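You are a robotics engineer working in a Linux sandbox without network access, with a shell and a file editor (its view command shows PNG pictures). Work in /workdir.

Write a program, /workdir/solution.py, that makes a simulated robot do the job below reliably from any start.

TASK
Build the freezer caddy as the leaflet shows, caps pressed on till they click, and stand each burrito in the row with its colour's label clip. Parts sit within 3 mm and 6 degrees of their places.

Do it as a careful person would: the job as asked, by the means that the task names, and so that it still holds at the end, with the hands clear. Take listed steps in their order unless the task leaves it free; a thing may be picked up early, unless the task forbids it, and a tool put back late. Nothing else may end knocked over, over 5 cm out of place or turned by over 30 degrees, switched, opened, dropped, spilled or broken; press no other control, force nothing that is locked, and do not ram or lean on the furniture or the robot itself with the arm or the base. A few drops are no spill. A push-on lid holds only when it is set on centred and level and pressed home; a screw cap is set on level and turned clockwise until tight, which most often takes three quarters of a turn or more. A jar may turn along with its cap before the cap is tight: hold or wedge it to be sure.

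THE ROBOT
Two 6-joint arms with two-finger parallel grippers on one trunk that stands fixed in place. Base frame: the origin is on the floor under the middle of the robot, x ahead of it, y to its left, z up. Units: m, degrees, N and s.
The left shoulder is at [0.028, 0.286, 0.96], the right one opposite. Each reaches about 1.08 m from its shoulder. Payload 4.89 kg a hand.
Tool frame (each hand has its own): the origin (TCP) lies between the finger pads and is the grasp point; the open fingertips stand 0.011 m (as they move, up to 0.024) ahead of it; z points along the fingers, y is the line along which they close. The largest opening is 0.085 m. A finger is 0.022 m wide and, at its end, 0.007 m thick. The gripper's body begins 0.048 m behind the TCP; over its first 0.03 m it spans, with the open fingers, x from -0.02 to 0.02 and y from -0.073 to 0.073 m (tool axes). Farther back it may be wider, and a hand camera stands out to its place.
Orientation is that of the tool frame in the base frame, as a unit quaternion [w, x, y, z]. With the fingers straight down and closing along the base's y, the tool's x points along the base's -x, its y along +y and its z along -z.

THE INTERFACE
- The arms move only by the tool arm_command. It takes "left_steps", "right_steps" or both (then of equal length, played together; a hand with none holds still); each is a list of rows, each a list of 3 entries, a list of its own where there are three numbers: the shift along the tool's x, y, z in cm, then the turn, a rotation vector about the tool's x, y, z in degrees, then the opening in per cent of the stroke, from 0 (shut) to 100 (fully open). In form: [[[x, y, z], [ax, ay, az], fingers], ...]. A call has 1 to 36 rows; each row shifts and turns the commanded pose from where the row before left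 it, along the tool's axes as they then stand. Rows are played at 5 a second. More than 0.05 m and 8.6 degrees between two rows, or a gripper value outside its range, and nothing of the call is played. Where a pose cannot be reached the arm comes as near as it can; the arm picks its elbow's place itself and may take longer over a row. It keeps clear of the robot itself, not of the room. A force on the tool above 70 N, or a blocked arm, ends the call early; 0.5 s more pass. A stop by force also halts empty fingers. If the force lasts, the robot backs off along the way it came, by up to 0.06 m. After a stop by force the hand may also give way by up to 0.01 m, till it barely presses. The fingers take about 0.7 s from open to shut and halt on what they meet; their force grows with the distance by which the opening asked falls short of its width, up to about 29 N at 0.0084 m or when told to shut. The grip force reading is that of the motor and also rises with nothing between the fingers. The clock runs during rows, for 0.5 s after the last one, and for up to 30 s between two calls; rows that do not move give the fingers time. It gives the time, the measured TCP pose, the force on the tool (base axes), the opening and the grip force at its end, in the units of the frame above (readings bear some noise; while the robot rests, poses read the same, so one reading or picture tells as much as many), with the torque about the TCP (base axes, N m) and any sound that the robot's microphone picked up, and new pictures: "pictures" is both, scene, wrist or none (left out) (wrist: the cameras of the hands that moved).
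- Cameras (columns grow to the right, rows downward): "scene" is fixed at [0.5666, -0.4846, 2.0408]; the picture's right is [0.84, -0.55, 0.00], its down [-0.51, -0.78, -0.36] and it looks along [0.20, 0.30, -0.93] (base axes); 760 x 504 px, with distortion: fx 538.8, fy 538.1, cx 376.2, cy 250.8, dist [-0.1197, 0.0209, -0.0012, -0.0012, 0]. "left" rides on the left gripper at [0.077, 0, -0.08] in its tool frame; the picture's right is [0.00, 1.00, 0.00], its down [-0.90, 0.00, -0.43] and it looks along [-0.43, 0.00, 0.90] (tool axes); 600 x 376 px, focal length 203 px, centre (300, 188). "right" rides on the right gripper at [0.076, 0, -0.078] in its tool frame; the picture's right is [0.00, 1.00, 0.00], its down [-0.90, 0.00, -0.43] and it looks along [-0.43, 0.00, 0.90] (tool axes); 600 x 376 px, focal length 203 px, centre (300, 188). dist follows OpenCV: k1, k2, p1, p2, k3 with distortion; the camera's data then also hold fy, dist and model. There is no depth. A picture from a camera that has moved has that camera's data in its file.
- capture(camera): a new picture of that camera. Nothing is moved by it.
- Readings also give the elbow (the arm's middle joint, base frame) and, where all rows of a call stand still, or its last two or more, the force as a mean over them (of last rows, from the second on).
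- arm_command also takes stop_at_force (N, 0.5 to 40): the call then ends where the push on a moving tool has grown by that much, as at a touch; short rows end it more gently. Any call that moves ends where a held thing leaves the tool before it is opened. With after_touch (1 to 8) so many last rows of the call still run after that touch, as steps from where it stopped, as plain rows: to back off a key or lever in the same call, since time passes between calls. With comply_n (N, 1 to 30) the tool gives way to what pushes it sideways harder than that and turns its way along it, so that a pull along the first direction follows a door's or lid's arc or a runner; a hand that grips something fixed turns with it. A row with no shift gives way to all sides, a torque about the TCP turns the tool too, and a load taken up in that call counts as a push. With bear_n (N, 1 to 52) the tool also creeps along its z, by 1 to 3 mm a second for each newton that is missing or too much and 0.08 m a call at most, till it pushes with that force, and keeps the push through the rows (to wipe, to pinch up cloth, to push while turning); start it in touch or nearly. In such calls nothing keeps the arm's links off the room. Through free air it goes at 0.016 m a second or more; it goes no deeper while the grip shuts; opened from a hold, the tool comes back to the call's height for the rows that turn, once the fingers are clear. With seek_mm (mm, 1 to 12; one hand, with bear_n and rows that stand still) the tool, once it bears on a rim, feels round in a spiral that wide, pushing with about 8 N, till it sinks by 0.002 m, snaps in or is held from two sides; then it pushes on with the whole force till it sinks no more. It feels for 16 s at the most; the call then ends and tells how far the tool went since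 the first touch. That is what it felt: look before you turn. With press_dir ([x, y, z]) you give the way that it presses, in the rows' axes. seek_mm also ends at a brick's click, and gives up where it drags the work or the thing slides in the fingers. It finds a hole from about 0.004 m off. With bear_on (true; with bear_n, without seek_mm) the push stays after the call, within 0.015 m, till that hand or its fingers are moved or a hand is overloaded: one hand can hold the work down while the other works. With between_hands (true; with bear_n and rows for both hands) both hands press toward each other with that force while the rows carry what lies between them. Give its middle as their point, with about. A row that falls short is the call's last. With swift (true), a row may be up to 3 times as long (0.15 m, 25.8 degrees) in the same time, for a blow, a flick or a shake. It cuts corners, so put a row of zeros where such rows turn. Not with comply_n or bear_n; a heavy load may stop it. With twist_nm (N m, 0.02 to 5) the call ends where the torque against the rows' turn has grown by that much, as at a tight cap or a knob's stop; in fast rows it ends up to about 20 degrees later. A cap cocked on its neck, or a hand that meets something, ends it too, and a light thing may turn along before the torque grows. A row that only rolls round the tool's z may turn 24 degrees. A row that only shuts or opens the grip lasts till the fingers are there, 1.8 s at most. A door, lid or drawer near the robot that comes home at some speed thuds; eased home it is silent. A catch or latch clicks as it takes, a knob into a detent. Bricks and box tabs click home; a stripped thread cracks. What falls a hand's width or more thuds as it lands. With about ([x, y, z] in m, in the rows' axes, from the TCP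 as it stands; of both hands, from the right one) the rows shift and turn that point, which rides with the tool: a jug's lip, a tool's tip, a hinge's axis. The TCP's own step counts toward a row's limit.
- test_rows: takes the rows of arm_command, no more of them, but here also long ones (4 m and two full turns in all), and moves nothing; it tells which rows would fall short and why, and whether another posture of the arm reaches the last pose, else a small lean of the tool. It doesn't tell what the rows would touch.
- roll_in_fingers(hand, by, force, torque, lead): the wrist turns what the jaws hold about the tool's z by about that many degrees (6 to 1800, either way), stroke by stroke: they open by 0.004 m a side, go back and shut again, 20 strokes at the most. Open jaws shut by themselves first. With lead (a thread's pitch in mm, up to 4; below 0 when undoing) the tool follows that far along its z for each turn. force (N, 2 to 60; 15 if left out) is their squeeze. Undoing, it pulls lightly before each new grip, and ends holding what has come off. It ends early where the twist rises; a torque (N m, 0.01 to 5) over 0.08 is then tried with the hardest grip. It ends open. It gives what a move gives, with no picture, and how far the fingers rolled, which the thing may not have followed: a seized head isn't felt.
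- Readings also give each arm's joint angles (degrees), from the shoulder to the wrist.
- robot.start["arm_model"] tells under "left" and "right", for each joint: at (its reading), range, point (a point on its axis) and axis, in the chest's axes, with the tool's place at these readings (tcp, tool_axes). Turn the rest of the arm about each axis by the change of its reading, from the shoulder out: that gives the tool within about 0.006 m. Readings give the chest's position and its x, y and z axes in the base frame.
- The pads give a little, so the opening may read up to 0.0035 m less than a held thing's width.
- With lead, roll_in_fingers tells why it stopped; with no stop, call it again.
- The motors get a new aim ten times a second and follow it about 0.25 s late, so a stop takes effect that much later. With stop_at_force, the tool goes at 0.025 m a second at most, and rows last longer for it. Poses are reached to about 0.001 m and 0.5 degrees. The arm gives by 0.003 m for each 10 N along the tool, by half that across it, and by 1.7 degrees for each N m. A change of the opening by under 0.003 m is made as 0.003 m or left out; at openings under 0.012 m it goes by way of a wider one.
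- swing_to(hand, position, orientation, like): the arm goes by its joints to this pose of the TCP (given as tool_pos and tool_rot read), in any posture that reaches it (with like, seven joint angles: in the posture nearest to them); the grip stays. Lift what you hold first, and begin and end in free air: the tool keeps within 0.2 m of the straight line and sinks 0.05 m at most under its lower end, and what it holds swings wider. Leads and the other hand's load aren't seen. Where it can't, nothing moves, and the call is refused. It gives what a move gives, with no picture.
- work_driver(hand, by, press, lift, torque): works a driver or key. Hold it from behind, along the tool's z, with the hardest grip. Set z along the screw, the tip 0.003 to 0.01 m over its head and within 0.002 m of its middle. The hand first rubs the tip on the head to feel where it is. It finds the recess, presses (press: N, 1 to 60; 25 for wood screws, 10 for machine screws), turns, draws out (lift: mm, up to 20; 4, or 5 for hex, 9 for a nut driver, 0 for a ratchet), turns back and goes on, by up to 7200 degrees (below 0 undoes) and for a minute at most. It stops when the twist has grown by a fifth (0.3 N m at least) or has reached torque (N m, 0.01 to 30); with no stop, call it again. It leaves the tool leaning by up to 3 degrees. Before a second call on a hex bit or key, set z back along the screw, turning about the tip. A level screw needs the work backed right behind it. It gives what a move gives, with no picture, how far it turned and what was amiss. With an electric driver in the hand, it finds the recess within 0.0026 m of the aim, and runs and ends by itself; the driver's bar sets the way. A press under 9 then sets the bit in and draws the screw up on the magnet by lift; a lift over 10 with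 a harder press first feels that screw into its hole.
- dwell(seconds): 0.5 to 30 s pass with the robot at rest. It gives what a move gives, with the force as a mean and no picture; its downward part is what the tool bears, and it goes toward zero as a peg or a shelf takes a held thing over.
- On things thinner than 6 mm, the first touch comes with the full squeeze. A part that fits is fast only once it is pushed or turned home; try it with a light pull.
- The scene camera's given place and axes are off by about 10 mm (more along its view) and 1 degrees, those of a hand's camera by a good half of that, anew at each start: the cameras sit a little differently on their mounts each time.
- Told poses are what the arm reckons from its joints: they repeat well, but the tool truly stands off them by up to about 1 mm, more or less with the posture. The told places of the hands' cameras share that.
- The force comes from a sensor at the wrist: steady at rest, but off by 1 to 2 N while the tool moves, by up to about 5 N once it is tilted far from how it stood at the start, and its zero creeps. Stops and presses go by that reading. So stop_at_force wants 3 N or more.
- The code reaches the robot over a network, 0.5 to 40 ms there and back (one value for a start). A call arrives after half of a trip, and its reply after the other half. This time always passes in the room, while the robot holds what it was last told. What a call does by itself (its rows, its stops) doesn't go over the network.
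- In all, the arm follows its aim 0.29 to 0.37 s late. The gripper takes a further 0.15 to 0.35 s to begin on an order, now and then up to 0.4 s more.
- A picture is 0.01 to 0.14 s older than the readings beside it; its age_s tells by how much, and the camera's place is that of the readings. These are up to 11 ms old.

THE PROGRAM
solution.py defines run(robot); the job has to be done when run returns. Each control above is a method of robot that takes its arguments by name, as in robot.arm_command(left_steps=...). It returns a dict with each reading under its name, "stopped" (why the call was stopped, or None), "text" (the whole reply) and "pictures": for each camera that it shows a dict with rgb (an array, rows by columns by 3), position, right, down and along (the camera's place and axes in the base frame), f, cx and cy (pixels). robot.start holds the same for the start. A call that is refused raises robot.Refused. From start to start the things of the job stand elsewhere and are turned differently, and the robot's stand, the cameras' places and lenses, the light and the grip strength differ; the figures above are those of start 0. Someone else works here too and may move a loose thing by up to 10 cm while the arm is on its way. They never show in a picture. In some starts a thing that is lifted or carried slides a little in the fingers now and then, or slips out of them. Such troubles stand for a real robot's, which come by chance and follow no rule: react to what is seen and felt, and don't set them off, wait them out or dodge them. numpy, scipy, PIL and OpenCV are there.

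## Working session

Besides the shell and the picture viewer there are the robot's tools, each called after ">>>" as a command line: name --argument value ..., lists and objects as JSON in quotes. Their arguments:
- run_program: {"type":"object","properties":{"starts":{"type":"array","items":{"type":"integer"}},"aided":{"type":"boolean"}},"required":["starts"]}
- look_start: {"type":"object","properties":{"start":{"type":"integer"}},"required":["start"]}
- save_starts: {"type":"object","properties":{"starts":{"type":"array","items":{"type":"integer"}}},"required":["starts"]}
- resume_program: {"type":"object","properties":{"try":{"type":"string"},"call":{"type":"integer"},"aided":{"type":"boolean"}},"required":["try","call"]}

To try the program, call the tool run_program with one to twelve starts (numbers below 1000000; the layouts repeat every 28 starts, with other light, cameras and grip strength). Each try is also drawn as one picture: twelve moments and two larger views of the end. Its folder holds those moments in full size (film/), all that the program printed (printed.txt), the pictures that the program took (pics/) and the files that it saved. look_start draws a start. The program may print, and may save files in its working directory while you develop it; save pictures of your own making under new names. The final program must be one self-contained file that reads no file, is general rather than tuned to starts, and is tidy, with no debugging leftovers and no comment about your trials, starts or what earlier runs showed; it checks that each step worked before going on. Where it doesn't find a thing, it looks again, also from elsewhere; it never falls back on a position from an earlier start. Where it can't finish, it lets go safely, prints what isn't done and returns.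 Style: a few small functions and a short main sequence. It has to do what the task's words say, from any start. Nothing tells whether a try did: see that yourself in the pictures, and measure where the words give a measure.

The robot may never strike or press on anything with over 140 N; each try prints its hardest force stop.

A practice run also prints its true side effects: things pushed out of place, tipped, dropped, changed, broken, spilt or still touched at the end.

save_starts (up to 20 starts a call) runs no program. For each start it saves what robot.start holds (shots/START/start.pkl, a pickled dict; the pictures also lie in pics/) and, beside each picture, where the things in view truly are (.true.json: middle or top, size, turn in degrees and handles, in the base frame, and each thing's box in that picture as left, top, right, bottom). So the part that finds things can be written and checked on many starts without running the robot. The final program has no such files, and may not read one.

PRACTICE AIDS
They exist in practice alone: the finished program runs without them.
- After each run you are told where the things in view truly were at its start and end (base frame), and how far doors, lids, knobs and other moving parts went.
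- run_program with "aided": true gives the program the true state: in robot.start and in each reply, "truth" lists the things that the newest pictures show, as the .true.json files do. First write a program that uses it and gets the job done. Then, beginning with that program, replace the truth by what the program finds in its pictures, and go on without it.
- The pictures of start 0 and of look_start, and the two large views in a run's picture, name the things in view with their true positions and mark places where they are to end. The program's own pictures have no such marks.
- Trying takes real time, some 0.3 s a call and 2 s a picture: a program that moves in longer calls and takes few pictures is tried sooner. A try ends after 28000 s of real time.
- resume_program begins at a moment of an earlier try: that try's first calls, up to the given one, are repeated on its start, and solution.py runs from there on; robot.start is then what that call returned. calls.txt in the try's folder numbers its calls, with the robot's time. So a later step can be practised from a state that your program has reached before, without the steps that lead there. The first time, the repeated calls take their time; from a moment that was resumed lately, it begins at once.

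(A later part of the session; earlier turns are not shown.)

```bash
cd /workdir && cat src/c_arm.py src/d_vision.py
```

```text
# ---------------------------------------------------------------- arms

UPPER, FORE, WRIST, SIDE, HAND = 425, 392, 100, 134, 242  # link lengths


def camera_pose(picture):
    pose = shift(*np.multiply(picture["position"], 1000))
    axes = np.column_stack([picture[key] for key in ("right", "down", "along")])
    pose[:3, :3] = Rotation.from_matrix(axes).as_matrix()
    return pose


class Arm:
    """One arm: its readings, its kinematics and its moves.

    A posture is (heading, shoulder, elbow, hand pitch, hand lean, hand spin)."""

    def __init__(self, robot, name):
        self.robot, self.name, self.side = robot, name, 1 if name == "left" else -1
        self.foot = shift(60, 420 * self.side, 960)
        self.home = shift(450, 380 * self.side, 1200) @ DOWN
        self.opening, self.grasp, self.cast, self.heard = OPEN, None, None, ""
        self.read(robot.start)
        self.told_mount = inv(self.pose) @ camera_pose(robot.start["pictures"][name])
        self.mount = Frame(self.told_mount)

    def read(self, reply):
        w, x, y, z = reply[self.name + "_tool_rot"]
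        self.pose = shift(*np.multiply(reply[self.name + "_tool_pos"], 1000))
        self.pose[:3, :3] = Rotation.from_quat([x, y, z, w]).as_matrix()
        self.gap = reply[self.name + "_finger_gap"] * 1000
        self.force = np.array(reply[self.name + "_wrist_force"])
        self.stopped, self.heard = reply["stopped"], self.heard + str(reply.get("heard", ""))

    def posture(self, pose):
        wrist = placed(inv(self.foot) @ pose, np.array([0, 0, -HAND]))
        out = np.sqrt(max(wrist[0] ** 2 + wrist[1] ** 2 - SIDE ** 2, 1))
        heading = np.degrees(np.arctan2(wrist[1], wrist[0]) + self.side * np.arctan2(SIDE, out))
        hand = turn(z=-heading) @ pose @ DOWN
        pitch, lean = np.arctan2(hand[0, 2], hand[2, 2]), -np.arcsin(np.clip(hand[1, 2], -1, 1))
        spin = np.arctan2(hand[1, 0], hand[1, 1])
        out, up = out - WRIST * np.cos(pitch), wrist[2] + WRIST * np.sin(pitch)
        elbow = np.arccos(np.clip((out ** 2 + up ** 2 - UPPER ** 2 - FORE ** 2) / (2 * UPPER * FORE), -1, 1))
        shoulder = np.arctan2(out, up) - np.arctan2(FORE * np.sin(elbow), UPPER + FORE * np.cos(elbow))
        return np.r_[heading, np.degrees([shoulder, elbow, pitch, lean, spin])]

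    def links(self, posture):
        """The poses of forearm, wrist and tool."""
        heading, shoulder, elbow, pitch, lean, spin = posture
        forearm = self.foot @ turn(z=heading) @ turn(y=shoulder) @ shift(z=UPPER) @ turn(y=elbow)
        wrist = forearm @ shift(0, -self.side * SIDE, FORE) @ turn(y=pitch - shoulder - elbow)
        return forearm, wrist, wrist @ shift(WRIST) @ turn(x=lean) @ turn(z=spin) @ DOWN @ shift(z=HAND)

    def body(self, posture, gap):
        """The arm's parts, the fingers first."""
        forearm, wrist, tool = self.links(posture)
        return [Thing(fingers(round(gap)), tool), Thing(FITTINGS, tool), Thing(PALM, tool), Thing(WRIST_JOINT, wrist),
                Thing(WRIST_BEAM, wrist @ shift(y=self.side * SIDE / 2)), Thing(FOREARM, forearm)]

    def reaches(self, pose):
        _, _, elbow, _, lean, spin = self.posture(pose)
        return 13 < elbow < 150 and abs(lean) < 70 and abs(spin) < 168

    def strain(self, pose):
        """How awkward a pose is for the arm."""
        _, _, elbow, _, _, spin = self.posture(pose)
        tilt, roll = np.degrees(np.arccos(np.clip(-pose[2, 2], -1, 1))), abs(np.degrees(np.arcsin(pose[2, 1])))
        return tilt / 6 + tilt ** 2 / 200 + roll + max(28 - elbow, 0) + abs(spin) / 20 + max(abs(spin) - 130, 0) / 2

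    def looking(self, target, orientation, distance):
        """The tool pose that shows a target from this distance, or from as near as the arm reaches."""
        sight = orientation[:3, :3] @ [-0.14, 0, 0.99]
        pose = shift(*target - distance * sight - orientation[:3, 3]) @ orientation @ shift(*-self.told_mount[:3, 3])
        toward_shoulder = (self.foot - pose)[:3, 3] / 100
        poses = [shift(*toward_shoulder[:2] * back) @ pose for back in range(40)]
        return next(filter(self.reaches, poses), None)

    def raised(self, posture, height):
        """The posture with the shoulder turned back until the tool is this high."""
        while self.links(posture)[2][2, 3] < height and posture[1] > -30:
            posture = posture - [0, 1, 0, 0, 0, 0]
        return posture

    def arc(self, postures):
        """Tool poses, a row apart, along a path that is straight in the joints."""
        poses = []
        for a, b in zip(postures, postures[1:]):
            change = abs(b - a)
            count = int(max(change[:3].sum() / 3.5, norm(change[3:]) / 6.5 + change[0] / 8)) + 1
            shares = [0.3, *range(1, count), count - 0.3, count] if change.any() else []
            poses += [self.links(a + (b - a) * share / count)[2] for share in shares]
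        return poses

    def play(self, rows, **options):
        self.heard = ""
        for first in range(0, len(rows), 36):
            self.read(self.robot.arm_command(**{self.name + "_steps": rows[first:first + 36]}, **options))
            if self.stopped:
                return

    def follow(self, poses, step=45, rest=1, **options):
        """Move through these poses in straight lines."""
        rows, here, fingers = [], self.pose, self.opening / OPEN * 100
        for goal in poses:
            way = offset(here, goal)
            count = int(max(norm(way[:3]) / step, norm(way[3:]) / 8.3)) + 1
            for i in range(count):
                stride = turn(*way[3:] * i / count)[:3, :3].T @ way[:3] / count
                rows.append([list(stride / 10), list(way[3:] / count), fingers])
            here = goal
        self.play(rows + [[[0, 0, 0], [0, 0, 0], fingers]] * rest, **options)

    def move(self, poses, step=45, **options):
        """Follow poses through free air."""
        self.follow(poses, step, **options)
        if self.stopped or not within(self.pose, poses[-1], 5, 3):
            raise Trouble(f"the {self.name} arm did not arrive: {self.stopped or 'it fell short'}")

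    def settle(self, pose):
        """Move to a pose nearby, as exactly as the arm can."""
        for _ in range(3):
            if not within(self.pose, pose, 0.6, 0.35):
                self.follow([pose], step=20)

    def grip(self, opening):
        if opening != self.opening:
            self.opening = opening
            self.play([[[0, 0, 0], [0, 0, 0], opening / OPEN * 100]])


# ---------------------------------------------------------------- seeing

CELL = 3


def every(*tests):
    return np.clip(np.min(tests, axis=0), 0, 1)


def surround(image):
    return np.maximum(cv2.medianBlur(np.clip(image * 100, 0, 255).astype("u1"), 121) / np.float32(100), 0.85)


def band(light, r, b):
    return every((-b - 0.06) / 0.07, (0.14 - abs(r)) / 0.06, (light - 0.55) / 0.2)


LIKENESS = {
    "grey": lambda light, r, b: every((b - r) / 0.14, (0.42 - b + r) / 0.1, (1 - light) / 0.15),
    "black": lambda light, r, b: every((0.75 - light) / 0.3, (0.25 - abs(b)) / 0.1, (0.25 - abs(r)) / 0.1),
    "blue": lambda light, r, b: every((b - r - 0.2) / 0.2, b / 0.1),
    "white": lambda light, r, b: every((light + b - r - surround(light + b - r)) / 0.3, (0.35 - abs(b - r)) / 0.1, (b + 0.15) / 0.1),
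    "paper": lambda light, r, b: every((light - 0.3) / 0.3),
    "wood": lambda light, r, b: every((-b - 0.08) / 0.12, r / 0.1, (0.55 - r) / 0.1),
    "red": lambda light, r, b: every((r - 0.1) / 0.15, (b + r / 4 + 0.15) / 0.1) + band(light, r, b),
    "green": lambda light, r, b: every((-r - 0.08) / 0.12, (-b - 0.03) / 0.1) + band(light, r, b),
}
ALIKE = {"black": "grey"}
CONTRAST = {
    "grey": lambda light, r, b: -2 * light,
    "black": lambda light, r, b: -light,
    "blue": lambda light, r, b: 2 * (b - r),
    "white": lambda light, r, b: 2 * (light + b - r),
    "paper": lambda light, r, b: -8 * r,
    "wood": lambda light, r, b: 2 * (r - b),
    "red": lambda light, r, b: 2 * np.minimum(r, 0.5),
    "green": lambda light, r, b: 2 * np.minimum(-r, 0.4),
}


def sample(image, pixels):
    pixels = pixels.astype("f4")
    return cv2.remap(image, pixels[..., 0], pixels[..., 1], cv2.INTER_LINEAR, borderMode=cv2.BORDER_REPLICATE)


class View(Frame):
    """A picture from a hand camera; its pose is that of the tool."""

    def __init__(self, arm, picture, robot_parts):
        super().__init__(arm.pose)
        self.mount = arm.mount
        self.focal, self.centre = picture["f"], np.array([picture["cx"], picture["cy"]]) - 0.5
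        self.robot_parts = robot_parts + [Thing(fingers(round(arm.gap)), STILL, self)]
        self.rgb = picture["rgb"].astype("f4")
        self.size = np.array(self.rgb.shape[1::-1])
        if arm.cast is None:
            arm.cast = np.median(self.rgb[60:200, 150:450], axis=(0, 1))
        light = self.rgb @ np.float32([0.299, 0.587, 0.114])
        self.light = light / np.percentile(light[:200], 70)
        red, green, blue = cv2.split(cv2.GaussianBlur(self.rgb, (0, 0), 0.7) / arm.cast)
        level = (red + green + blue) / 3 + 0.03
        self.redness, self.blueness = (red - green) / level, (blue - green) / level

    @lru_cache(400)
    def likeness(self, colour):
        """From 0 to 1 for each pixel; the counter's own colour is the neutral one."""
        return np.minimum(LIKENESS[colour](self.light, self.redness, self.blueness), 1)

    @lru_cache(400)
    def channel(self, colour):
        """A picture in which things of this colour stand out brightly."""
        return CONTRAST[colour](self.light, self.redness, self.blueness)

    @property
    def camera(self):
        return self.pose @ self.mount.local

    def project(self, pose, points):
        seen = placed(inv(self.camera) @ pose, points)
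        return seen[..., :2] / np.maximum(seen[..., 2:], 5) * self.focal + self.centre

    def cover(self, things):
        """The pixels that these things cover."""
        mask = np.zeros(self.rgb.shape[:2], "u1")
        for thing in things:
            for piece in thing.shape.pieces:
                if placed(inv(self.camera) @ thing.pose, piece)[:, 2].min() > 0:
                    cv2.fillConvexPoly(mask, cv2.convexHull(self.project(thing.pose, piece).round().astype("i4")), 1)
        return mask

    def depths(self, thing, pixels):
        """How far along the view each piece of a thing lies at these pixels."""
        camera = inv(thing.pose) @ self.camera
        rays = np.c_[(pixels - self.centre) / self.focal, np.ones(len(pixels))]
        return thing.shape.entry(camera[:3, 3], rays @ camera[:3, :3].T)

    def outline(self, thing, others):
        """Points of a thing that show on its outline, and the outline's normals in the picture."""
        points, normals, owners = [np.zeros((0, 3))], [np.zeros((0, 2))], [np.zeros(0, int)]
        to_camera = inv(self.camera) @ thing.pose
        for index, piece in enumerate(thing.shape.exact):
            if placed(to_camera, piece)[:, 2].min() < 15:
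                continue
            pixels = self.project(thing.pose, piece)
            hull = cv2.convexHull(pixels.astype("f4"), returnPoints=False)[:, 0]
            hull = np.r_[hull, hull[0]]
            sides = np.diff(pixels[hull], axis=0)
            run = np.r_[0, np.cumsum(norm(sides, axis=1))]
            place = np.interp(np.arange(1, run[-1], max(2.5, run[-1] / 160)), run, np.arange(len(run)))
            side, share = place.astype(int), place[:, None] % 1
            points.append(piece[hull[side]] * (1 - share) + piece[hull[side + 1]] * share)
            normals.append(sides[side, ::-1] * [1, -1] / np.diff(run)[side, None])
            owners.append(np.full(len(side), index))
        points, normals, owners = np.vstack(points), np.vstack(normals), np.concatenate(owners)
        pixels, depth = self.project(thing.pose, points), placed(to_camera, points)[:, 2]
        own = self.depths(thing, pixels + 2 * normals)
        own[np.arange(len(own)), owners] = np.inf
        shown = np.isinf(own.min(1)) & (abs(pixels - self.size / 2) < self.size / 2 - 6).all(1)
        for other in others + self.robot_parts:
            if other is not thing and shown.any():
                behind = np.inf if other.shape.colour == thing.shape.colour else depth[shown] - 1
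                inner, outer = (self.depths(other, (pixels + out * normals)[shown]).min(1) for out in (-2, 2.5))
                shown[shown] = (inner >= depth[shown] - 1) & (outer >= behind)
        return points[shown], normals[shown]

    def edges(self, thing, others, reach):
        """Outline points and normals, where the picture shows their edge, and whether it does."""
        points, normals = self.outline(thing, others)
        pixels = self.project(thing.pose, points)
        if not len(points):
            return points, normals, pixels, np.zeros(0, bool)
        along = np.arange(-reach - 1, reach + 1.1, 0.25)
        lines = pixels[:, None] + along[:, None] * normals[:, None]
        image = self.channel(thing.shape.colour)
        profile = sum(sample(image, lines + (aside * normals[:, ::-1] * [1, -1])[:, None]) for aside in (-1, 0, 1)) / 3
        fall = profile[:, :-6] - profile[:, 6:]
        best = fall[:, 1:-1].argmax(1) + 1
        before, peak, after = (fall[np.arange(len(best)), best + i] for i in (-1, 0, 1))
        place = along[best + 3] + np.clip((after - before) / np.maximum(2 * peak - before - after, 1e-6) / 8, -.2, .2)
        seen = pixels + place[:, None] * normals
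        like = sample(self.likeness(thing.shape.colour), (seen - 1.5 * normals)[None])[0]
        return points, normals, seen, (peak > 0.12) & (peak >= np.maximum(before, after)) & (like > 0.25)


def fit(sights, others, loose, reaches=(5, 3, 2, 1.5)):
    """Adjust the loose frames until the things' outlines lie on the pictures' edges.

    loose maps each frame to how far its six numbers may be off. Returns for each thing the share of its outline that matches."""
    start = [frame.local for frame in loose]
    spread = np.concatenate(list(loose.values()))
    steps = np.diag(spread)[spread > 0]
    state = np.zeros(len(steps))

    def misses(state):
        for frame, local, amounts in zip(loose, start, (state @ steps).reshape(-1, 6)):
            frame.local = turned(local, nudge(amounts))
        return np.concatenate([((view.project(thing.pose, points) - seen) * normals).sum(1)
                               for view, thing, points, normals, seen, _ in edges])

    sights = list(sights)
    for reach in reaches:
        edges = [(view, thing, *view.edges(thing, others, reach)) for view, thing in sights]
        found = np.concatenate([edge[-1] for edge in edges])
        miss = misses(state)
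        slopes = np.column_stack([misses(state + 0.01 * axis) - miss for axis in np.eye(len(state))]) / 0.01
        change = np.zeros(len(state))
        for _ in range(8):
            weighted = slopes.T * found / (1 + ((miss + slopes @ change) * 4 / reach) ** 2) / 0.8 ** 2
            change = -np.linalg.solve(weighted @ slopes + np.eye(len(state)), weighted @ miss + state)
        state += change
        miss = misses(state)
    good = found & (abs(miss) < 1.2)
    owners = np.concatenate([[id(thing)] * len(points) for _, thing, points, *_ in edges])
    return {thing: good[owners == id(thing)].sum() / max((owners == id(thing)).sum(), 15) for _, thing in sights}


def occupancy(views, colour, known, corner, counts):
    """How well the views agree that each cell of a grid has this colour, where no known thing explains it."""
    votes = np.zeros((*counts[::-1], 2), "f4")
    for view in views:
        like = view.likeness(colour)
        same = [thing for thing in known if thing.shape.colour in (colour, "paper", ALIKE.get(colour))] + view.robot_parts
        weight = np.maximum(like, 1 - view.cover(known)) * (1 - cv2.dilate(view.cover(same), np.ones((7, 7))))
        ballot = cv2.merge([like * weight, weight])
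        lens = np.array([[view.focal, 0, view.centre[0]], [0, view.focal, view.centre[1]], [0, 0, 1]])
        to_picture = lens @ (inv(view.camera) @ corner)[:3] * [CELL, CELL, CELL, 1]
        for level, layer in enumerate(votes):
            plane = np.c_[to_picture[:, :2], to_picture[:, 2:] @ [level, 1]]
            layer += cv2.warpPerspective(ballot, plane, counts[:2], flags=cv2.INTER_LINEAR | cv2.WARP_INVERSE_MAP)
    return (votes[..., 0] / (votes[..., 1] + 0.2)) ** 2


@lru_cache
def probes(shape, index):
    """Points in and beside a resting shape, with weights that count for and against it."""
    rest = shape.rests[index]
    corners = placed(rest, shape.corners)
    low, high = corners.min(0) - [10, 10, 0], np.minimum(corners.max(0) + [10, 10, 0], [np.inf, np.inf, 66])
    points = np.random.default_rng(0).uniform(low, high, (9000, 3))
    distance = shape.distance(placed(inv(rest), points))
    inside, around = points[distance < 0][:200], points[(distance > 4) & (distance < 10)][:200]
    return np.r_[inside, around], np.r_[np.full(len(inside), 1 / len(inside)), np.full(len(around), -0.6 / len(around))]


def guesses(views, shape, known, site):
    """For each way in which a shape can rest, where on the counter it fits the colours best."""
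    corner, counts = site @ shift(-660, -225), (440, 190, 23)
    volume = occupancy(views, shape.colour, known, corner, counts)
    for index, rest in enumerate(shape.rests):
        points, weights = probes(shape, index)
        inside = points[weights > 0]
        layer = volume[(inside[:12, 2] / CELL).astype(int)].mean(0)
        blur = inside[:, :2].std(0).min() / CELL + 0.3
        promise = cv2.GaussianBlur(layer, (0, 0), blur) - cv2.GaussianBlur(layer, (0, 0), 3 * blur)
        rows, columns = np.unravel_index(np.argsort(-promise, axis=None)[:1200], promise.shape)
        found = []
        for yaw in np.arange(-90, 90, 250 / shape.radius):
            x, y, z = (placed(turn(z=yaw), points) / CELL).round().astype(int).T
            cells = (z * counts[1] + y + rows[:, None]) * counts[0] + x + columns[:, None]
            scores = volume.take(cells, mode="clip") @ weights
            found.append((scores.max(), columns[scores.argmax()], rows[scores.argmax()], yaw))
        _, column, row, yaw = max(found)
        yield corner @ shift(column * CELL, row * CELL) @ turn(z=yaw) @ rest
```

```bash
cd /workdir && cat src/e_plan.py src/f_bench.py src/g_survey.py
```

```text
# ---------------------------------------------------------------- planning

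# pose is the part's, turned to suit the grasp; the empty hand comes from or goes to away, the full one to above
Hold = namedtuple("Hold", "cost arm grasp pose tool away above")


def headroom(shape, pose, obstacles, margin):
    """How far a part has to rise from this pose to be clear of everything."""
    return next((lift for lift in range(10, 150, 5)
                 if clearance([Thing(shape, shift(z=lift) @ pose)], obstacles) >= margin), 150)


def room(arm, tool, gap, obstacles):
    """The arm's clearance in a pose; its larger parts are known less exactly than the fingers."""
    hand, *links = arm.body(arm.posture(tool), gap)
    return min(clearance([hand], obstacles), clearance(links, obstacles) - 5)


def stances(shape, pose, arm, grasp, lift, drops=(0,), skews=(0,), roll=0.2):
    """The ways in which an arm reaches a part with one grasp, the easiest first."""
    found = []
    for level in (pose @ twin @ grasp.pose for twin in shape.twins):
        if level[2, 2] > -0.45 or abs(level[2, 1]) > max(roll, shape.rounding / 36):
            continue
        for drop, skew in product(drops, skews):
            tool = shift(z=drop) @ turned(level @ shift(z=15), turn(z=skew)) @ shift(z=-15)
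            above = shift(z=lift - drop) @ tool
            away = next(filter(arm.reaches, (tool @ shift(z=-back) for back in (80, 60, 40))), None)
            if away is not None and arm.reaches(above) and arm.reaches(tool):
                found.append(Hold(grasp.cost + arm.strain(tool) + drop + 2 * abs(skew), arm,
                                  grasp._replace(opening=min(grasp.opening + abs(skew), OPEN)),
                                  tool @ inv(grasp.pose), tool, away, above))
    return sorted(found, key=lambda hold: hold.cost)


def roomy(holds, obstacles):
    """The best of these holds among those that touch nothing on the way in and out."""
    best = None
    for hold in holds:
        if best and hold.cost >= best.cost:
            break
        poses = [(hold.tool @ nudge(offset(hold.tool, hold.away) * i / 3), hold.grasp.opening) for i in range(4)]
        poses += [(hold.tool @ nudge(offset(hold.tool, hold.above) * i / 2), hold.grasp.width) for i in range(3)]
        least = 40
        for tool, gap in poses:
            least = min(least, room(hold.arm, tool, gap, obstacles)) if least > 1 else least
        cost = hold.cost + 3 * max(5 - least, 0)
        if least > 1 and (not best or cost < best.cost):
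            best = hold._replace(cost=cost)
    return best


def best_pair(choices, first_obstacles, then_obstacles):
    """From pairs of lists of holds, the best two that go together."""
    best, least = None, np.inf
    for takes, leaves in sorted(filter(all, choices), key=lambda pair: pair[0][0].cost + pair[1][0].cost):
        if takes[0].cost + leaves[0].cost >= least:
            break
        take = roomy(takes, first_obstacles)
        leave = take and roomy(leaves, then_obstacles)
        if leave and take.cost + leave.cost < least:
            best, least = (take, leave), take.cost + leave.cost
    return best


def direct(shape, start, goal, arms, obstacles, drops=(0,), skews=(0,)):
    """The best holds, with one grasp, for taking a part at start and leaving it at goal."""
    lift, hover = headroom(shape, start, obstacles, 5), headroom(shape, goal, obstacles, 14)
    takes = [(arm, grasp, stances(shape, start, arm, grasp, lift, skews=skews))
             for arm, grasp in product(arms, shape.grasps)]
    return best_pair([(found, stances(shape, goal, arm, grasp, hover, drops)) for arm, grasp, found in takes if found],
                     obstacles, obstacles)


# ---------------------------------------------------------------- the bench

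class Bench:
    """The two arms and what is known of the things on the counter."""

    def __init__(self, robot):
        self.robot, self.arms = robot, [Arm(robot, "left"), Arm(robot, "right")]
        self.things = [Thing(TOP, shift(z=COUNTER))]
        self.site = shift(800, 0, COUNTER) @ turn(z=-90)  # the middle of the work, with y toward the wall
        self.base = None

    def other(self, arm):
        return self.arms[arm is self.arms[0]]

    def held_by(self, holder):
        return [thing for thing in self.things if thing.holder is holder]

    def loose(self, shape):
        return [thing for thing in self.held_by(None) if thing.shape is shape]

    def without(self, *things):
        return [thing for thing in self.things if thing not in things]

    def margin(self, arm, tool, more=()):
        """The clearance of an arm, and of what it holds, from all else."""
        other, load = self.other(arm), self.held_by(arm)
        movers = arm.body(arm.posture(tool), arm.gap) + [Thing(part.shape, tool @ part.local) for part in load]
        return clearance(movers, [*self.without(*load), *other.body(other.posture(other.pose), other.gap), *more])

    def travel(self, arm, goal):
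        """Go by the first route whose clearance grows from that at its two ends."""
        if within(arm.pose, goal, 2, 1):
            return
        start, end = arm.posture(arm.pose), arm.posture(goal)
        routes = [[start, end]] + [[start, arm.raised(start, z), arm.raised(end, z), end] for z in (1070, 1150, 1250)]
        routes.append([*routes[-1][:2], arm.posture(arm.home), *routes[-1][2:]])
        ends = [(pose[:3, 3], self.margin(arm, pose)) for pose in (arm.pose, goal)]
        for poses in map(arm.arc, routes):
            if all(self.margin(arm, pose) >= min(25, *(0.6 * margin - 1 + norm(pose[:3, 3] - end) / 4 for end, margin in ends))
                   for pose in poses):
                return arm.move(poses)
        raise Trouble(f"no free way for the {arm.name} arm")

    def look(self, arm):
        other = self.other(arm)
        return View(arm, self.robot.capture(camera=arm.name)["pictures"][arm.name],
                    other.body(other.posture(other.pose), other.gap))

    def tour(self, arm, stops):
        """Pictures of places (x, y, z in the site's frame) from a side, a tilt and a distance."""
        self.travel(self.other(arm), self.other(arm).home)
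        views = []
        for x, y, z, side, tilt, distance in stops:
            pose = arm.looking(placed(self.site, np.array([-arm.side * x, y, z])),
                               self.site @ pointing(90 - arm.side * side, tilt), distance)
            if pose is not None and self.margin(arm, pose) > 25:
                self.travel(arm, pose)
                views.append(self.look(arm))
        return views


# ---------------------------------------------------------------- finding things

FIRST_LOOKS = [(100, 0, 0, 0, 25, 430), (200, 0, 0, 30, 15, 450), (0, -80, 0, 15, 10, 450)]
AROUND_BASE = [(0, 0, 30, 0, 10, 270), (0, 0, 30, 80, 15, 280), (0, 0, 30, -60, 20, 280), (0, 0, 30, 45, 55, 280)]
OVER_COUNTER = [(200, -60, 0, 0, 5, 380), (420, 20, 0, 0, 15, 400), (260, 110, 0, 0, 25, 360)]
MATCH = 0.35  # the share of its outline that a thing must show


def refit(views, thing, others, reaches=(6, 4, 3, 2)):
    """Fit a thing that rests on the counter; returns how well it matches."""
    others = others + [Thing(RACK_LOAD, STILL, thing)] * (thing.shape is RACK)
    return fit(product(views, [thing]), others, {thing: [5, 5, 0, 0, 0, 4]}, reaches)[thing]


def calibrate(base, arm, views):
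    """Fit the bare base together with the place of the arm's camera."""
    loose = {base: [10, 10, 2, 0, 0, 4], arm.mount: [6, 6, 10, 1, 1, 1]}
    fit(product(views, [base]), [], loose, (14, 14, 12, 8, 5, 3))
    sights = [(view, thing) for view in views for thing in (base, view.robot_parts[-1])]
    return fit(sights, [], loose, (5, 3, 2, 1.5, 1.5))[base]


def find_base(bench):
    """Find the base and the leaflet, and calibrate the cameras on the way. Returns the pictures."""
    views = {arm: [] for arm in bench.arms}
    for stop in FIRST_LOOKS:
        for arm in bench.arms:
            views[arm] += bench.tour(arm, [stop])
        seen = sum(views.values(), [])
        base = Thing(BASE, next(guesses(seen, BASE, [], bench.site)))
        if refit(seen, base, [], (12, 8, 5)) > 0.1:
            break
    bench.base, bench.site = base, base.pose
    leaflet = Thing(LEAFLET, bench.site @ shift(0, 171) @ turn(x=-30))
    bench.things += [base, leaflet, Thing(LEAFLET_FOOT, turn(x=30), leaflet)]
    for arm in reversed(bench.arms):
        views[arm] += bench.tour(arm, AROUND_BASE)
        match = calibrate(base, arm, views[arm])
        print("cal", arm.name, round(match, 2), offset(arm.told_mount, arm.mount.local).round(1), offset(bench.site, bench.base.pose).round(1))  #DBG
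        if match < MATCH:
            raise Trouble("the caddy's base was not found")
    return [view for arm in bench.arms for view in views[arm][:-1]]


def right_way_up(views, part):
    """The pose of a lying part, turned so that its marks are where the pictures show it paler."""
    def depth_of_colour(pose):
        return sum(sample(view.channel(part.shape.colour), view.project(pose, part.shape.marks)[None]).mean()
                   for view in views)
    return min((part.pose, part.pose @ turn(y=180)), key=depth_of_colour)


def candidates(bench, views, shape):
    """Poses worth trying for a shape: by its colour, and in or on the racks."""
    poses, racks = list(guesses(views, shape, bench.things, bench.site)), bench.loose(RACK)
    if shape is RACK:
        return [poses[0] @ shift(y=y) for y in range(-24, 41, 8)]
    if shape.colour in ("blue", "white"):
        slots = [rack.pose @ shift(0, y, 38) for rack in racks for y in SLOTS]
        return poses + [slot for slot in slots if all(norm((thing.pose - slot)[:3, 3]) > 20 for thing in bench.things)]
    return poses + [shift(z=8) @ pose for pose in poses if clearance([Thing(shape, pose)], racks) < 6]


def search(bench, views, shape):
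    """Look for one more thing of this shape."""
    things = [Thing(shape, pose) for pose in candidates(bench, views, shape)]
    matches = {thing: refit(views, thing, bench.things) for thing in things}
    best = max(matches, key=matches.get)
    if matches[best] > MATCH:
        if best.pose[2, 2] < 0.5 and len(shape.marks):
            best.local = right_way_up(views, best)
        bench.things.append(best)
    print("  found" if best in bench.things else "  NOT found", shape.name, np.sort(list(matches.values()))[::-1][:3], describe(bench, best))  #DBG


def update(bench, views):
    """Check what is known against the pictures and search them for what is missing."""
    for thing in bench.held_by(None):
        if thing.shape in SEARCH_ORDER and refit(views, thing, bench.things) < MATCH:
            print("  lost", thing.shape.name, describe(bench, thing))  #DBG
            bench.things.remove(thing)
    for shape in dict.fromkeys(SEARCH_ORDER):
        for _ in range(SEARCH_ORDER.count(shape) - sum(thing.shape is shape for thing in bench.things)):
            search(bench, views, shape)


def survey(bench, views=(), side=0):
    """Look over the whole counter."""
    stops = [(x, y, z, side, tilt, distance) for x, y, z, _, tilt, distance in OVER_COUNTER]
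    update(bench, [*views, *(view for arm in bench.arms for view in bench.tour(arm, stops))])
```

```bash
cd /workdir && cat src/h_handle.py; cat dev/st.py dev/off.py dev/t30.py dev/ed.py
```

```text
# ---------------------------------------------------------------- handling

def follow_part(bench, hold, part):
    """Look at the part with the hand that is about to grasp it; returns the hold for where it is now."""
    before = part.pose
    match = refit([bench.look(hold.arm)], part, bench.things, (8, 5, 3, 2))
    print("   before grasp", round(match, 2), offset(before, part.pose).round(1))  #DBG
    if match < MATCH:
        bench.things.remove(part)
        raise Trouble(f"the {part.shape.name} is not where it was")
    motion = part.pose @ inv(before)
    return hold._replace(tool=motion @ hold.tool, away=motion @ hold.away, above=motion @ hold.above)


def take(bench, hold, part):
    """Grasp a part and lift it clear."""
    arm, grasp = hold.arm, hold.grasp
    bench.travel(bench.other(arm), bench.other(arm).home)
    arm.grip(min(arm.opening, grasp.opening))
    bench.travel(arm, hold.away)
    arm.grip(grasp.opening)
    hold = follow_part(bench, hold, part)
    try:
        arm.move([hold.away, hold.tool], step=5, stop_at_force=8)
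        if not within(hold.tool, follow_part(bench, hold, part).tool, 5, 8):
            raise Trouble(f"the {part.shape.name} has moved")
        arm.settle(hold.tool)
        arm.grip(0)
        print("   gripped", round(arm.gap, 1), offset(hold.tool, arm.pose).round(1), arm.force)  #DBG
        if arm.gap < grasp.width - 3.5:
            raise Trouble(f"the {part.shape.name} was not grasped")
    except Trouble:
        arm.grip(grasp.opening)
        arm.follow([hold.away], step=15)
        raise
    part.local, part.holder, arm.grasp = inv(grasp.pose), arm, grasp
    arm.move([hold.above], step=10)


def post_lookout(bench, hold):
    """Bring the free hand's camera to where it sees the held part over its place."""
    arm, lookout = hold.arm, bench.other(hold.arm)
    sweep = [link for tool in (hold.tool, hold.away) for link in arm.body(arm.posture(tool), hold.grasp.opening)]
    target = (2 * hold.pose + bench.base.pose)[:3, 3] / 3 + [0, 0, 20]
    for distance, tilt, side in product((260, 320, 400), (55, 45), (45, 30, 60, 15)):
        pose = lookout.looking(target, bench.site @ pointing(90 - lookout.side * side, tilt), distance)
        if pose is not None and bench.margin(lookout, pose, sweep) > 25:
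            print("   lookout", distance, tilt, side)  #DBG
            return bench.travel(lookout, pose)


def inspect(bench, arm, part, play):
    """Refit the caddy and a part from both hands' pictures; returns how well the part matches."""
    own, side = bench.look(arm), bench.look(bench.other(arm))
    built = [thing for thing in bench.held_by(bench.base) if thing is not part and thing.shape.rounding < 10]
    loose = {bench.base: [3, 3, 1, 0, 0, 2], part: play, side: [1.2, 1.2, 1.2, 0.2, 0.2, 0.2]}
    before = [frame.local for frame in loose]  #DBG
    match = fit(product((own, side), [bench.base, *built, part]), bench.things, loose, (8, 5, 3, 2, 1.5))
    print("   inspect @%d" % own.n, round(match[bench.base], 2), round(match[part], 2), *[offset(b, f.local).round(1) for b, f in zip(before, loose)][:2], truth_error(bench, part))  #DBG
    return match[part]


def lower(arm, part, tool):
    """Push the held part straight down; tells whether it went home."""
    if part.shape is CAP:
        arm.follow([shift(z=-14) @ tool], step=5, stop_at_force=22)
        return "snap" in arm.heard
    arm.follow([shift(z=-3) @ tool, tool], step=5, stop_at_force=6)
    return (arm.pose - tool)[2, 3] < 4.5


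def insert(bench, hold, part, goal):
    """Lower the held part into its place in the caddy and let go of it there."""
    arm, seat = hold.arm, Frame(inv(bench.base.pose) @ hold.pose, bench.base)
    lift = (hold.above - hold.tool)[2, 3]
    bench.travel(arm, hold.above)
    post_lookout(bench, hold)
    for attempt in range(4):
        inspect(bench, arm, part, [5, 0.3, 5, 0.3, 0.2 if part.shape is CAP else 6, 0.3])
        tool = seat.pose @ inv(part.local)
        arm.settle(shift(z=lift) @ tool)
        home = lower(arm, part, tool)
        print("   lowered" if home else "   JAMMED", bool(arm.stopped), arm.heard, offset(tool, arm.pose).round(1), arm.force, round(arm.gap, 1))  #DBG
        if arm.gap < hold.grasp.width - 3.5:
            raise Trouble(f"the {part.shape.name} slipped out")
        if home:
            break
        arm.move([shift(z=lift) @ tool], step=10)
    else:
        raise Trouble(f"the {part.shape.name} does not go home")
    arm.grip(hold.grasp.opening)
    expected = shift(z=(goal - seat.local)[2, 3]) @ seat.local
    part.local, part.holder = expected, bench.base
    arm.move([arm.pose @ inv(hold.tool) @ hold.away], step=10)
    inspect(bench, arm, part, [2, 2, 2, 2, 2, 2] if part.shape.rounding < 10 else [4, 4, 2, 5, 5, 0])
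    if part.shape.rounding < 10:
        part.local = expected


def free_spots(bench, part):
    """Poses in which a part could rest on the counter, the handiest first."""
    shape, obstacles = part.shape, bench.without(part)[1:]
    places = [bench.site @ shift(x, y) for x in range(-440, 441, 40) for y in range(-120, 121, 40)]
    space = lambda place: min(thing.shape.distance(placed(inv(thing.pose) @ place, np.array([[0, 0, 20]])))[0] for thing in obstacles)
    cost = lambda place: place[0, 3] + norm((place - part.pose)[:2, 3]) / 2 + 6 * max(shape.radius + 60 - space(place), 0)
    for place, rest, yaw in product(sorted(places, key=cost)[:6], shape.rests, range(0, 360 if len(shape.marks) else 180, 30)):
        if clearance([Thing(shape, place @ turn(z=yaw) @ rest)], obstacles) > 15:
            yield place @ turn(z=yaw) @ rest


def put_down(bench, leave, part):
    arm = leave.arm
    bench.travel(arm, leave.above)
    arm.follow([shift(z=-4) @ leave.tool, leave.tool], step=5, stop_at_force=5)
    arm.grip(arm.grasp.opening)
    part.local, part.holder = leave.pose, None
    arm.move([leave.away], step=10)
    match = refit([bench.look(arm)], part, bench.things, (14, 10, 6, 4, 2))
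    print("   set down", round(match, 2), offset(leave.pose, part.pose).round(1), truth_error(bench, part))  #DBG
    if match < MATCH:
        raise Trouble(f"the {part.shape.name} did not stay where it was put")


def bring_nearer(bench, part, goal):
    """Move a part to a free spot from which it can be taken to its place."""
    shape, obstacles = part.shape, bench.without(part)
    for spot in free_spots(bench, part):
        plan = (direct(shape, spot, goal, bench.arms, obstacles, shape.drops)
                and direct(shape, part.pose, spot, bench.arms, obstacles, skews=shape.skews))
        if plan:
            print("MOVE", shape.name, describe(bench, part), "to", describe(bench, Thing(shape, spot)), *map(describe_hold, plan))  #DBG
            take(bench, plan[0], part)
            return put_down(bench, plan[1], part)
    raise Trouble(f"the {shape.name} is out of reach")


def recover(bench, side):
    for arm in bench.arms:
        for part in bench.held_by(arm):
            arm.play([[[0, 0, 0], [0, 0, 0], 0]] * 5)
            if arm.gap > arm.grasp.width - 3.5:
                raise Trouble("still holding")
            bench.things.remove(part)
            arm.grip(20)
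    survey(bench, side=side)


def install(bench, shape, goal):
    for attempt in range(5):
        try:
            parts = bench.loose(shape)
            if not parts:
                raise Trouble(f"no {shape.name} in sight")
            for skews in ((0,), shape.skews[:5] if shape.rounding < 10 else (0,)):
                plans = {part: direct(shape, part.pose, bench.base.pose @ goal, bench.arms, bench.without(part), shape.drops, skews)
                         for part in parts}
                part = min(filter(plans.get, parts), key=lambda part: sum(hold.cost for hold in plans[part]), default=None)
                if part:
                    print(shape.name, describe(bench, part), *map(describe_hold, plans[part]))  #DBG
                    take(bench, plans[part][0], part)
                    return insert(bench, plans[part][1], part, goal)
            bring_nearer(bench, parts[0], bench.base.pose @ goal)
        except Trouble as trouble:
            print("TROUBLE", trouble, "@%d" % _R.n)  #DBG
            recover(bench, (0, 40, -30)[attempt % 3])
    raise Trouble(f"no {shape.name}")


def run(robot):
    bench = Bench(robot)
    try:
        survey(bench, find_base(bench))
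        for shape, goal in STEPS:
            install(bench, shape, goal)
        for arm in bench.arms:
            bench.travel(arm, arm.home)
    except Trouble as trouble:
        print("Not done:", trouble)
from off import *
ORDER={}
class U(pickle.Unpickler):
    def persistent_load(s,p): return None if p[0]=='none' else fingers(p[1]) if p[0]=='fingers' else globals()[p[1]]
def rundir(r): return sorted(glob.glob('/workdir/runs/*%s'%r))[-1]
def revive(v,d):
    if v.rgb is not None: return v
    f=[f for f in sorted(glob.glob(d+'/pics/*.png'),key=lambda f:int(f.split('/')[-1].split('_')[0])) if '/000_' not in f][ORDER[d].index(v.n)]; assert v.arm.name in f; v.raw=cv2.imread(f)[...,::-1].copy()
    keep=dict(local=v.local,robot_parts=v.robot_parts)
    View.__init__(v,v.arm,dict(rgb=v.raw,f=v.focal,cx=v.centre[0]+.5,cy=v.centre[1]+.5),[]); v.__dict__.update(keep); return v
def states(r):
    d=rundir(r); f=open(d+'/state.pkl','rb'); out={}
    while True:
        try: n,v,b=U(f).load(); out[n]=(v,b)
        except EOFError: ORDER[d]=list(out); return d,out
def get(S,*ns):
    """views ns in the bench of the last one"""
    d,o=S; b=o[ns[-1]][1]; vs=[]
    for n in ns:
        v=revive(o[n][0],d); v.mount=[a for a in b.arms if a.name==v.arm.name][0].mount; vs.append(v)
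    return (b,*vs)
import glob,pickle,sys,os,time
for f in sorted(glob.glob('/workdir/src/*.py')): exec(compile(open(f).read(),f,'exec'))
sys.path.insert(0,'/workdir/dev'); sys.path.insert(0,'/workdir')
from mont import mont
np.set_printoptions(suppress=True,linewidth=200,precision=2)
def truth(s):
    import json
    out={}
    for c in ('scene','left','right'):
        for t in json.load(open(f'/workdir/shots/{s}/pics/000_{c}.true.json'))['things']: out[(t['name'],tuple(t['centre']))]=t
    return list(out.values())
class FakeRobot:
    def __init__(s,k): s.start=pickle.load(open(f'/workdir/shots/{k}/start.pkl','rb'))
LOGS={int(f.split('start')[1].split('/')[0]):f for f in sorted(glob.glob('/workdir/runs/01[01]*/log.pkl'))}
def load(k):
    L=pickle.load(open(LOGS[k],'rb')); arms={n:Arm(FakeRobot(k),n) for n in ('left','right')}; V=[]
    for l in L:
        a=arms[l['arm']]; a.pose=l['pose']; a.gap=l['gap']; v=View(a,l['pic'],[]); v.tag=l['tag']; v.arm=a; v.raw=l['pic']['rgb']; V.append(v)
    return arms,V
def true_things(k):
    out=[]; T=truth(k); b=[t for t in T if t['name']=='caddy base'][0]; nclip=0
    for t in T:
        P=shift(*np.array(t['centre'])*1000)@turn(z=t['yaw']); n=t['name']
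        if n=='caddy base': out.append(Thing(BASE,P@shift(z=-41)))
        elif n=='frozen burrito': out.append(Thing(RED_BURRITO if t['centre'][1]>b['centre'][1] else GREEN_BURRITO,P@turn(x=90)))
        elif n=='label clip': out.append(Thing(RED_CLIP,P@turn(x=t['tilt'])))
        else: out.append(Thing({s.name:s for s in (SIDE_PANEL,END_PANEL,SHORT_DIVIDER,LONG_DIVIDER)}[n],P))
    return out
def draw(v,things,others=None,K=2,reach=1.5,crop=None):
    im=cv2.resize(v.raw[...,::-1],None,fx=K,fy=K,interpolation=cv2.INTER_CUBIC)
    for t in things:
        p,n,seen,ok=v.edges(t,things if others is None else others,reach); uv=v.project(t.pose,p); e=((uv-seen)*n).sum(1)
        for q,e_,o in zip(uv,e,ok): cv2.circle(im,tuple(np.round(q*K+K/2-.5).astype(int)),1,(255,0,255) if not o else (0,255,0) if abs(e_)<0.5 else (0,0,255) if e_>0 else (255,0,0),-1)
    return im[::-1,::-1].copy()
def wire(v,things,K=3,gamma=.7):
    im=cv2.resize(v.raw[...,::-1],None,fx=K,fy=K,interpolation=cv2.INTER_CUBIC); im=np.clip((im/255.)**gamma*255,0,255).astype('u1')
    for f in things:
        for p in f.shape.pieces:
            uv=(v.project(f.pose,p)*K+K/2-.5).round().astype('i4')
            if len(p)!=8: cv2.polylines(im,[cv2.convexHull(uv)],True,(0,255,0),1); continue
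            for a in range(8):
                for b in (1,2,4):
                    if not a&b: cv2.line(im,tuple(map(int,uv[a])),tuple(map(int,uv[a|b])),(0,255,0),1)
    return im
def around(im,v,pose,K,w,h):
    c=(v.project(pose,np.zeros(3))*K).astype(int); im=np.pad(im,((h,h),(w,w),(0,0))); x,y=np.clip(c[0],0,600*K)+w-w//2,np.clip(c[1],0,376*K)+h-h//2
    return im[y:y+h,x:x+w][::-1,::-1].copy()
def calib(arms,V,base):
    for a in arms.values():
        vs=[v for v in V if v.arm is a and v.tag in('cal','first')]; L={base:[10,10,2,0,0,4],a.mount:[6,6,10,1,1,1]}
        fit(product(vs,[base]),[],L,(14,14,12,8,5,3)); q=fit([(v,t) for v in vs for t in (base,v.robot_parts[-1])],[],L,(5,3,2,1.5,1.5))
    return q
import off
from t22 import *
class R: n=0;t=0;truth=[]
off._R=R; off.describe=lambda b,t:'(%.0f %.0f %s)'%(*(inv(b.site)@t.pose)[:2,3],'lying' if t.pose[2,2]<.5 else '')
off.describe_hold=lambda h:'[%s c%.0f %s o%d]'%(h.arm.name[0].upper(),h.cost,desc(h),h.grasp.opening)
out=[]
def pr(*a):
    s=' '.join(map(str,a))
    if s.startswith(('MOVE','TROUBLE')) or sum(int(x.split()[0]) for x in s.split(' c')[1:] if x.split()[0].isdigit())>75: out.append(s)
off.print=pr
def take(b,h,p): pass
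def put_down(b,l,p): p.local=l.pose
def insert(b,h,p,g): p.local,p.holder=g,b.base; return True
def recover(b,s): raise Trouble('stop')
off.take,off.put_down,off.insert,off.recover=take,put_down,insert,recover
SH={s.name:s for s in [BASE,RACK,TOP,*SEARCH_ORDER]}
for k in map(int,sys.argv[1:]):
    b=Bench(FakeRobot(k)); t0=time.time(); out.clear()
    if k in LOGS:
        W=pickle.load(open('world%d.pkl'%k,'rb')); b.things=[Thing(SH.get(n) or (LEAFLET,LEAFLET_FOOT)[i-2],P) for i,(n,P) in enumerate(W)]; b.base=b.things[1]
    else:
        b.base,T=scene(k); b.things=T[::-1]
    b.site=b.base.pose
    for s,g in STEPS:
        try: off.install(b,s,g)
        except Trouble: p=b.loose(s)[0]; insert(b,None,p,g)
    print(k,round(time.time()-t0),'\n    '.join(out),flush=True)
def sub(p,*pairs):
    p='/workdir/'+(p if '/' in p else 'src/'+p); s=open(p).read()
    for a,b in pairs:
        assert s.count(a)==1,(p,s.count(a),a); s=s.replace(a,b)
    open(p,'w').write(s)
```

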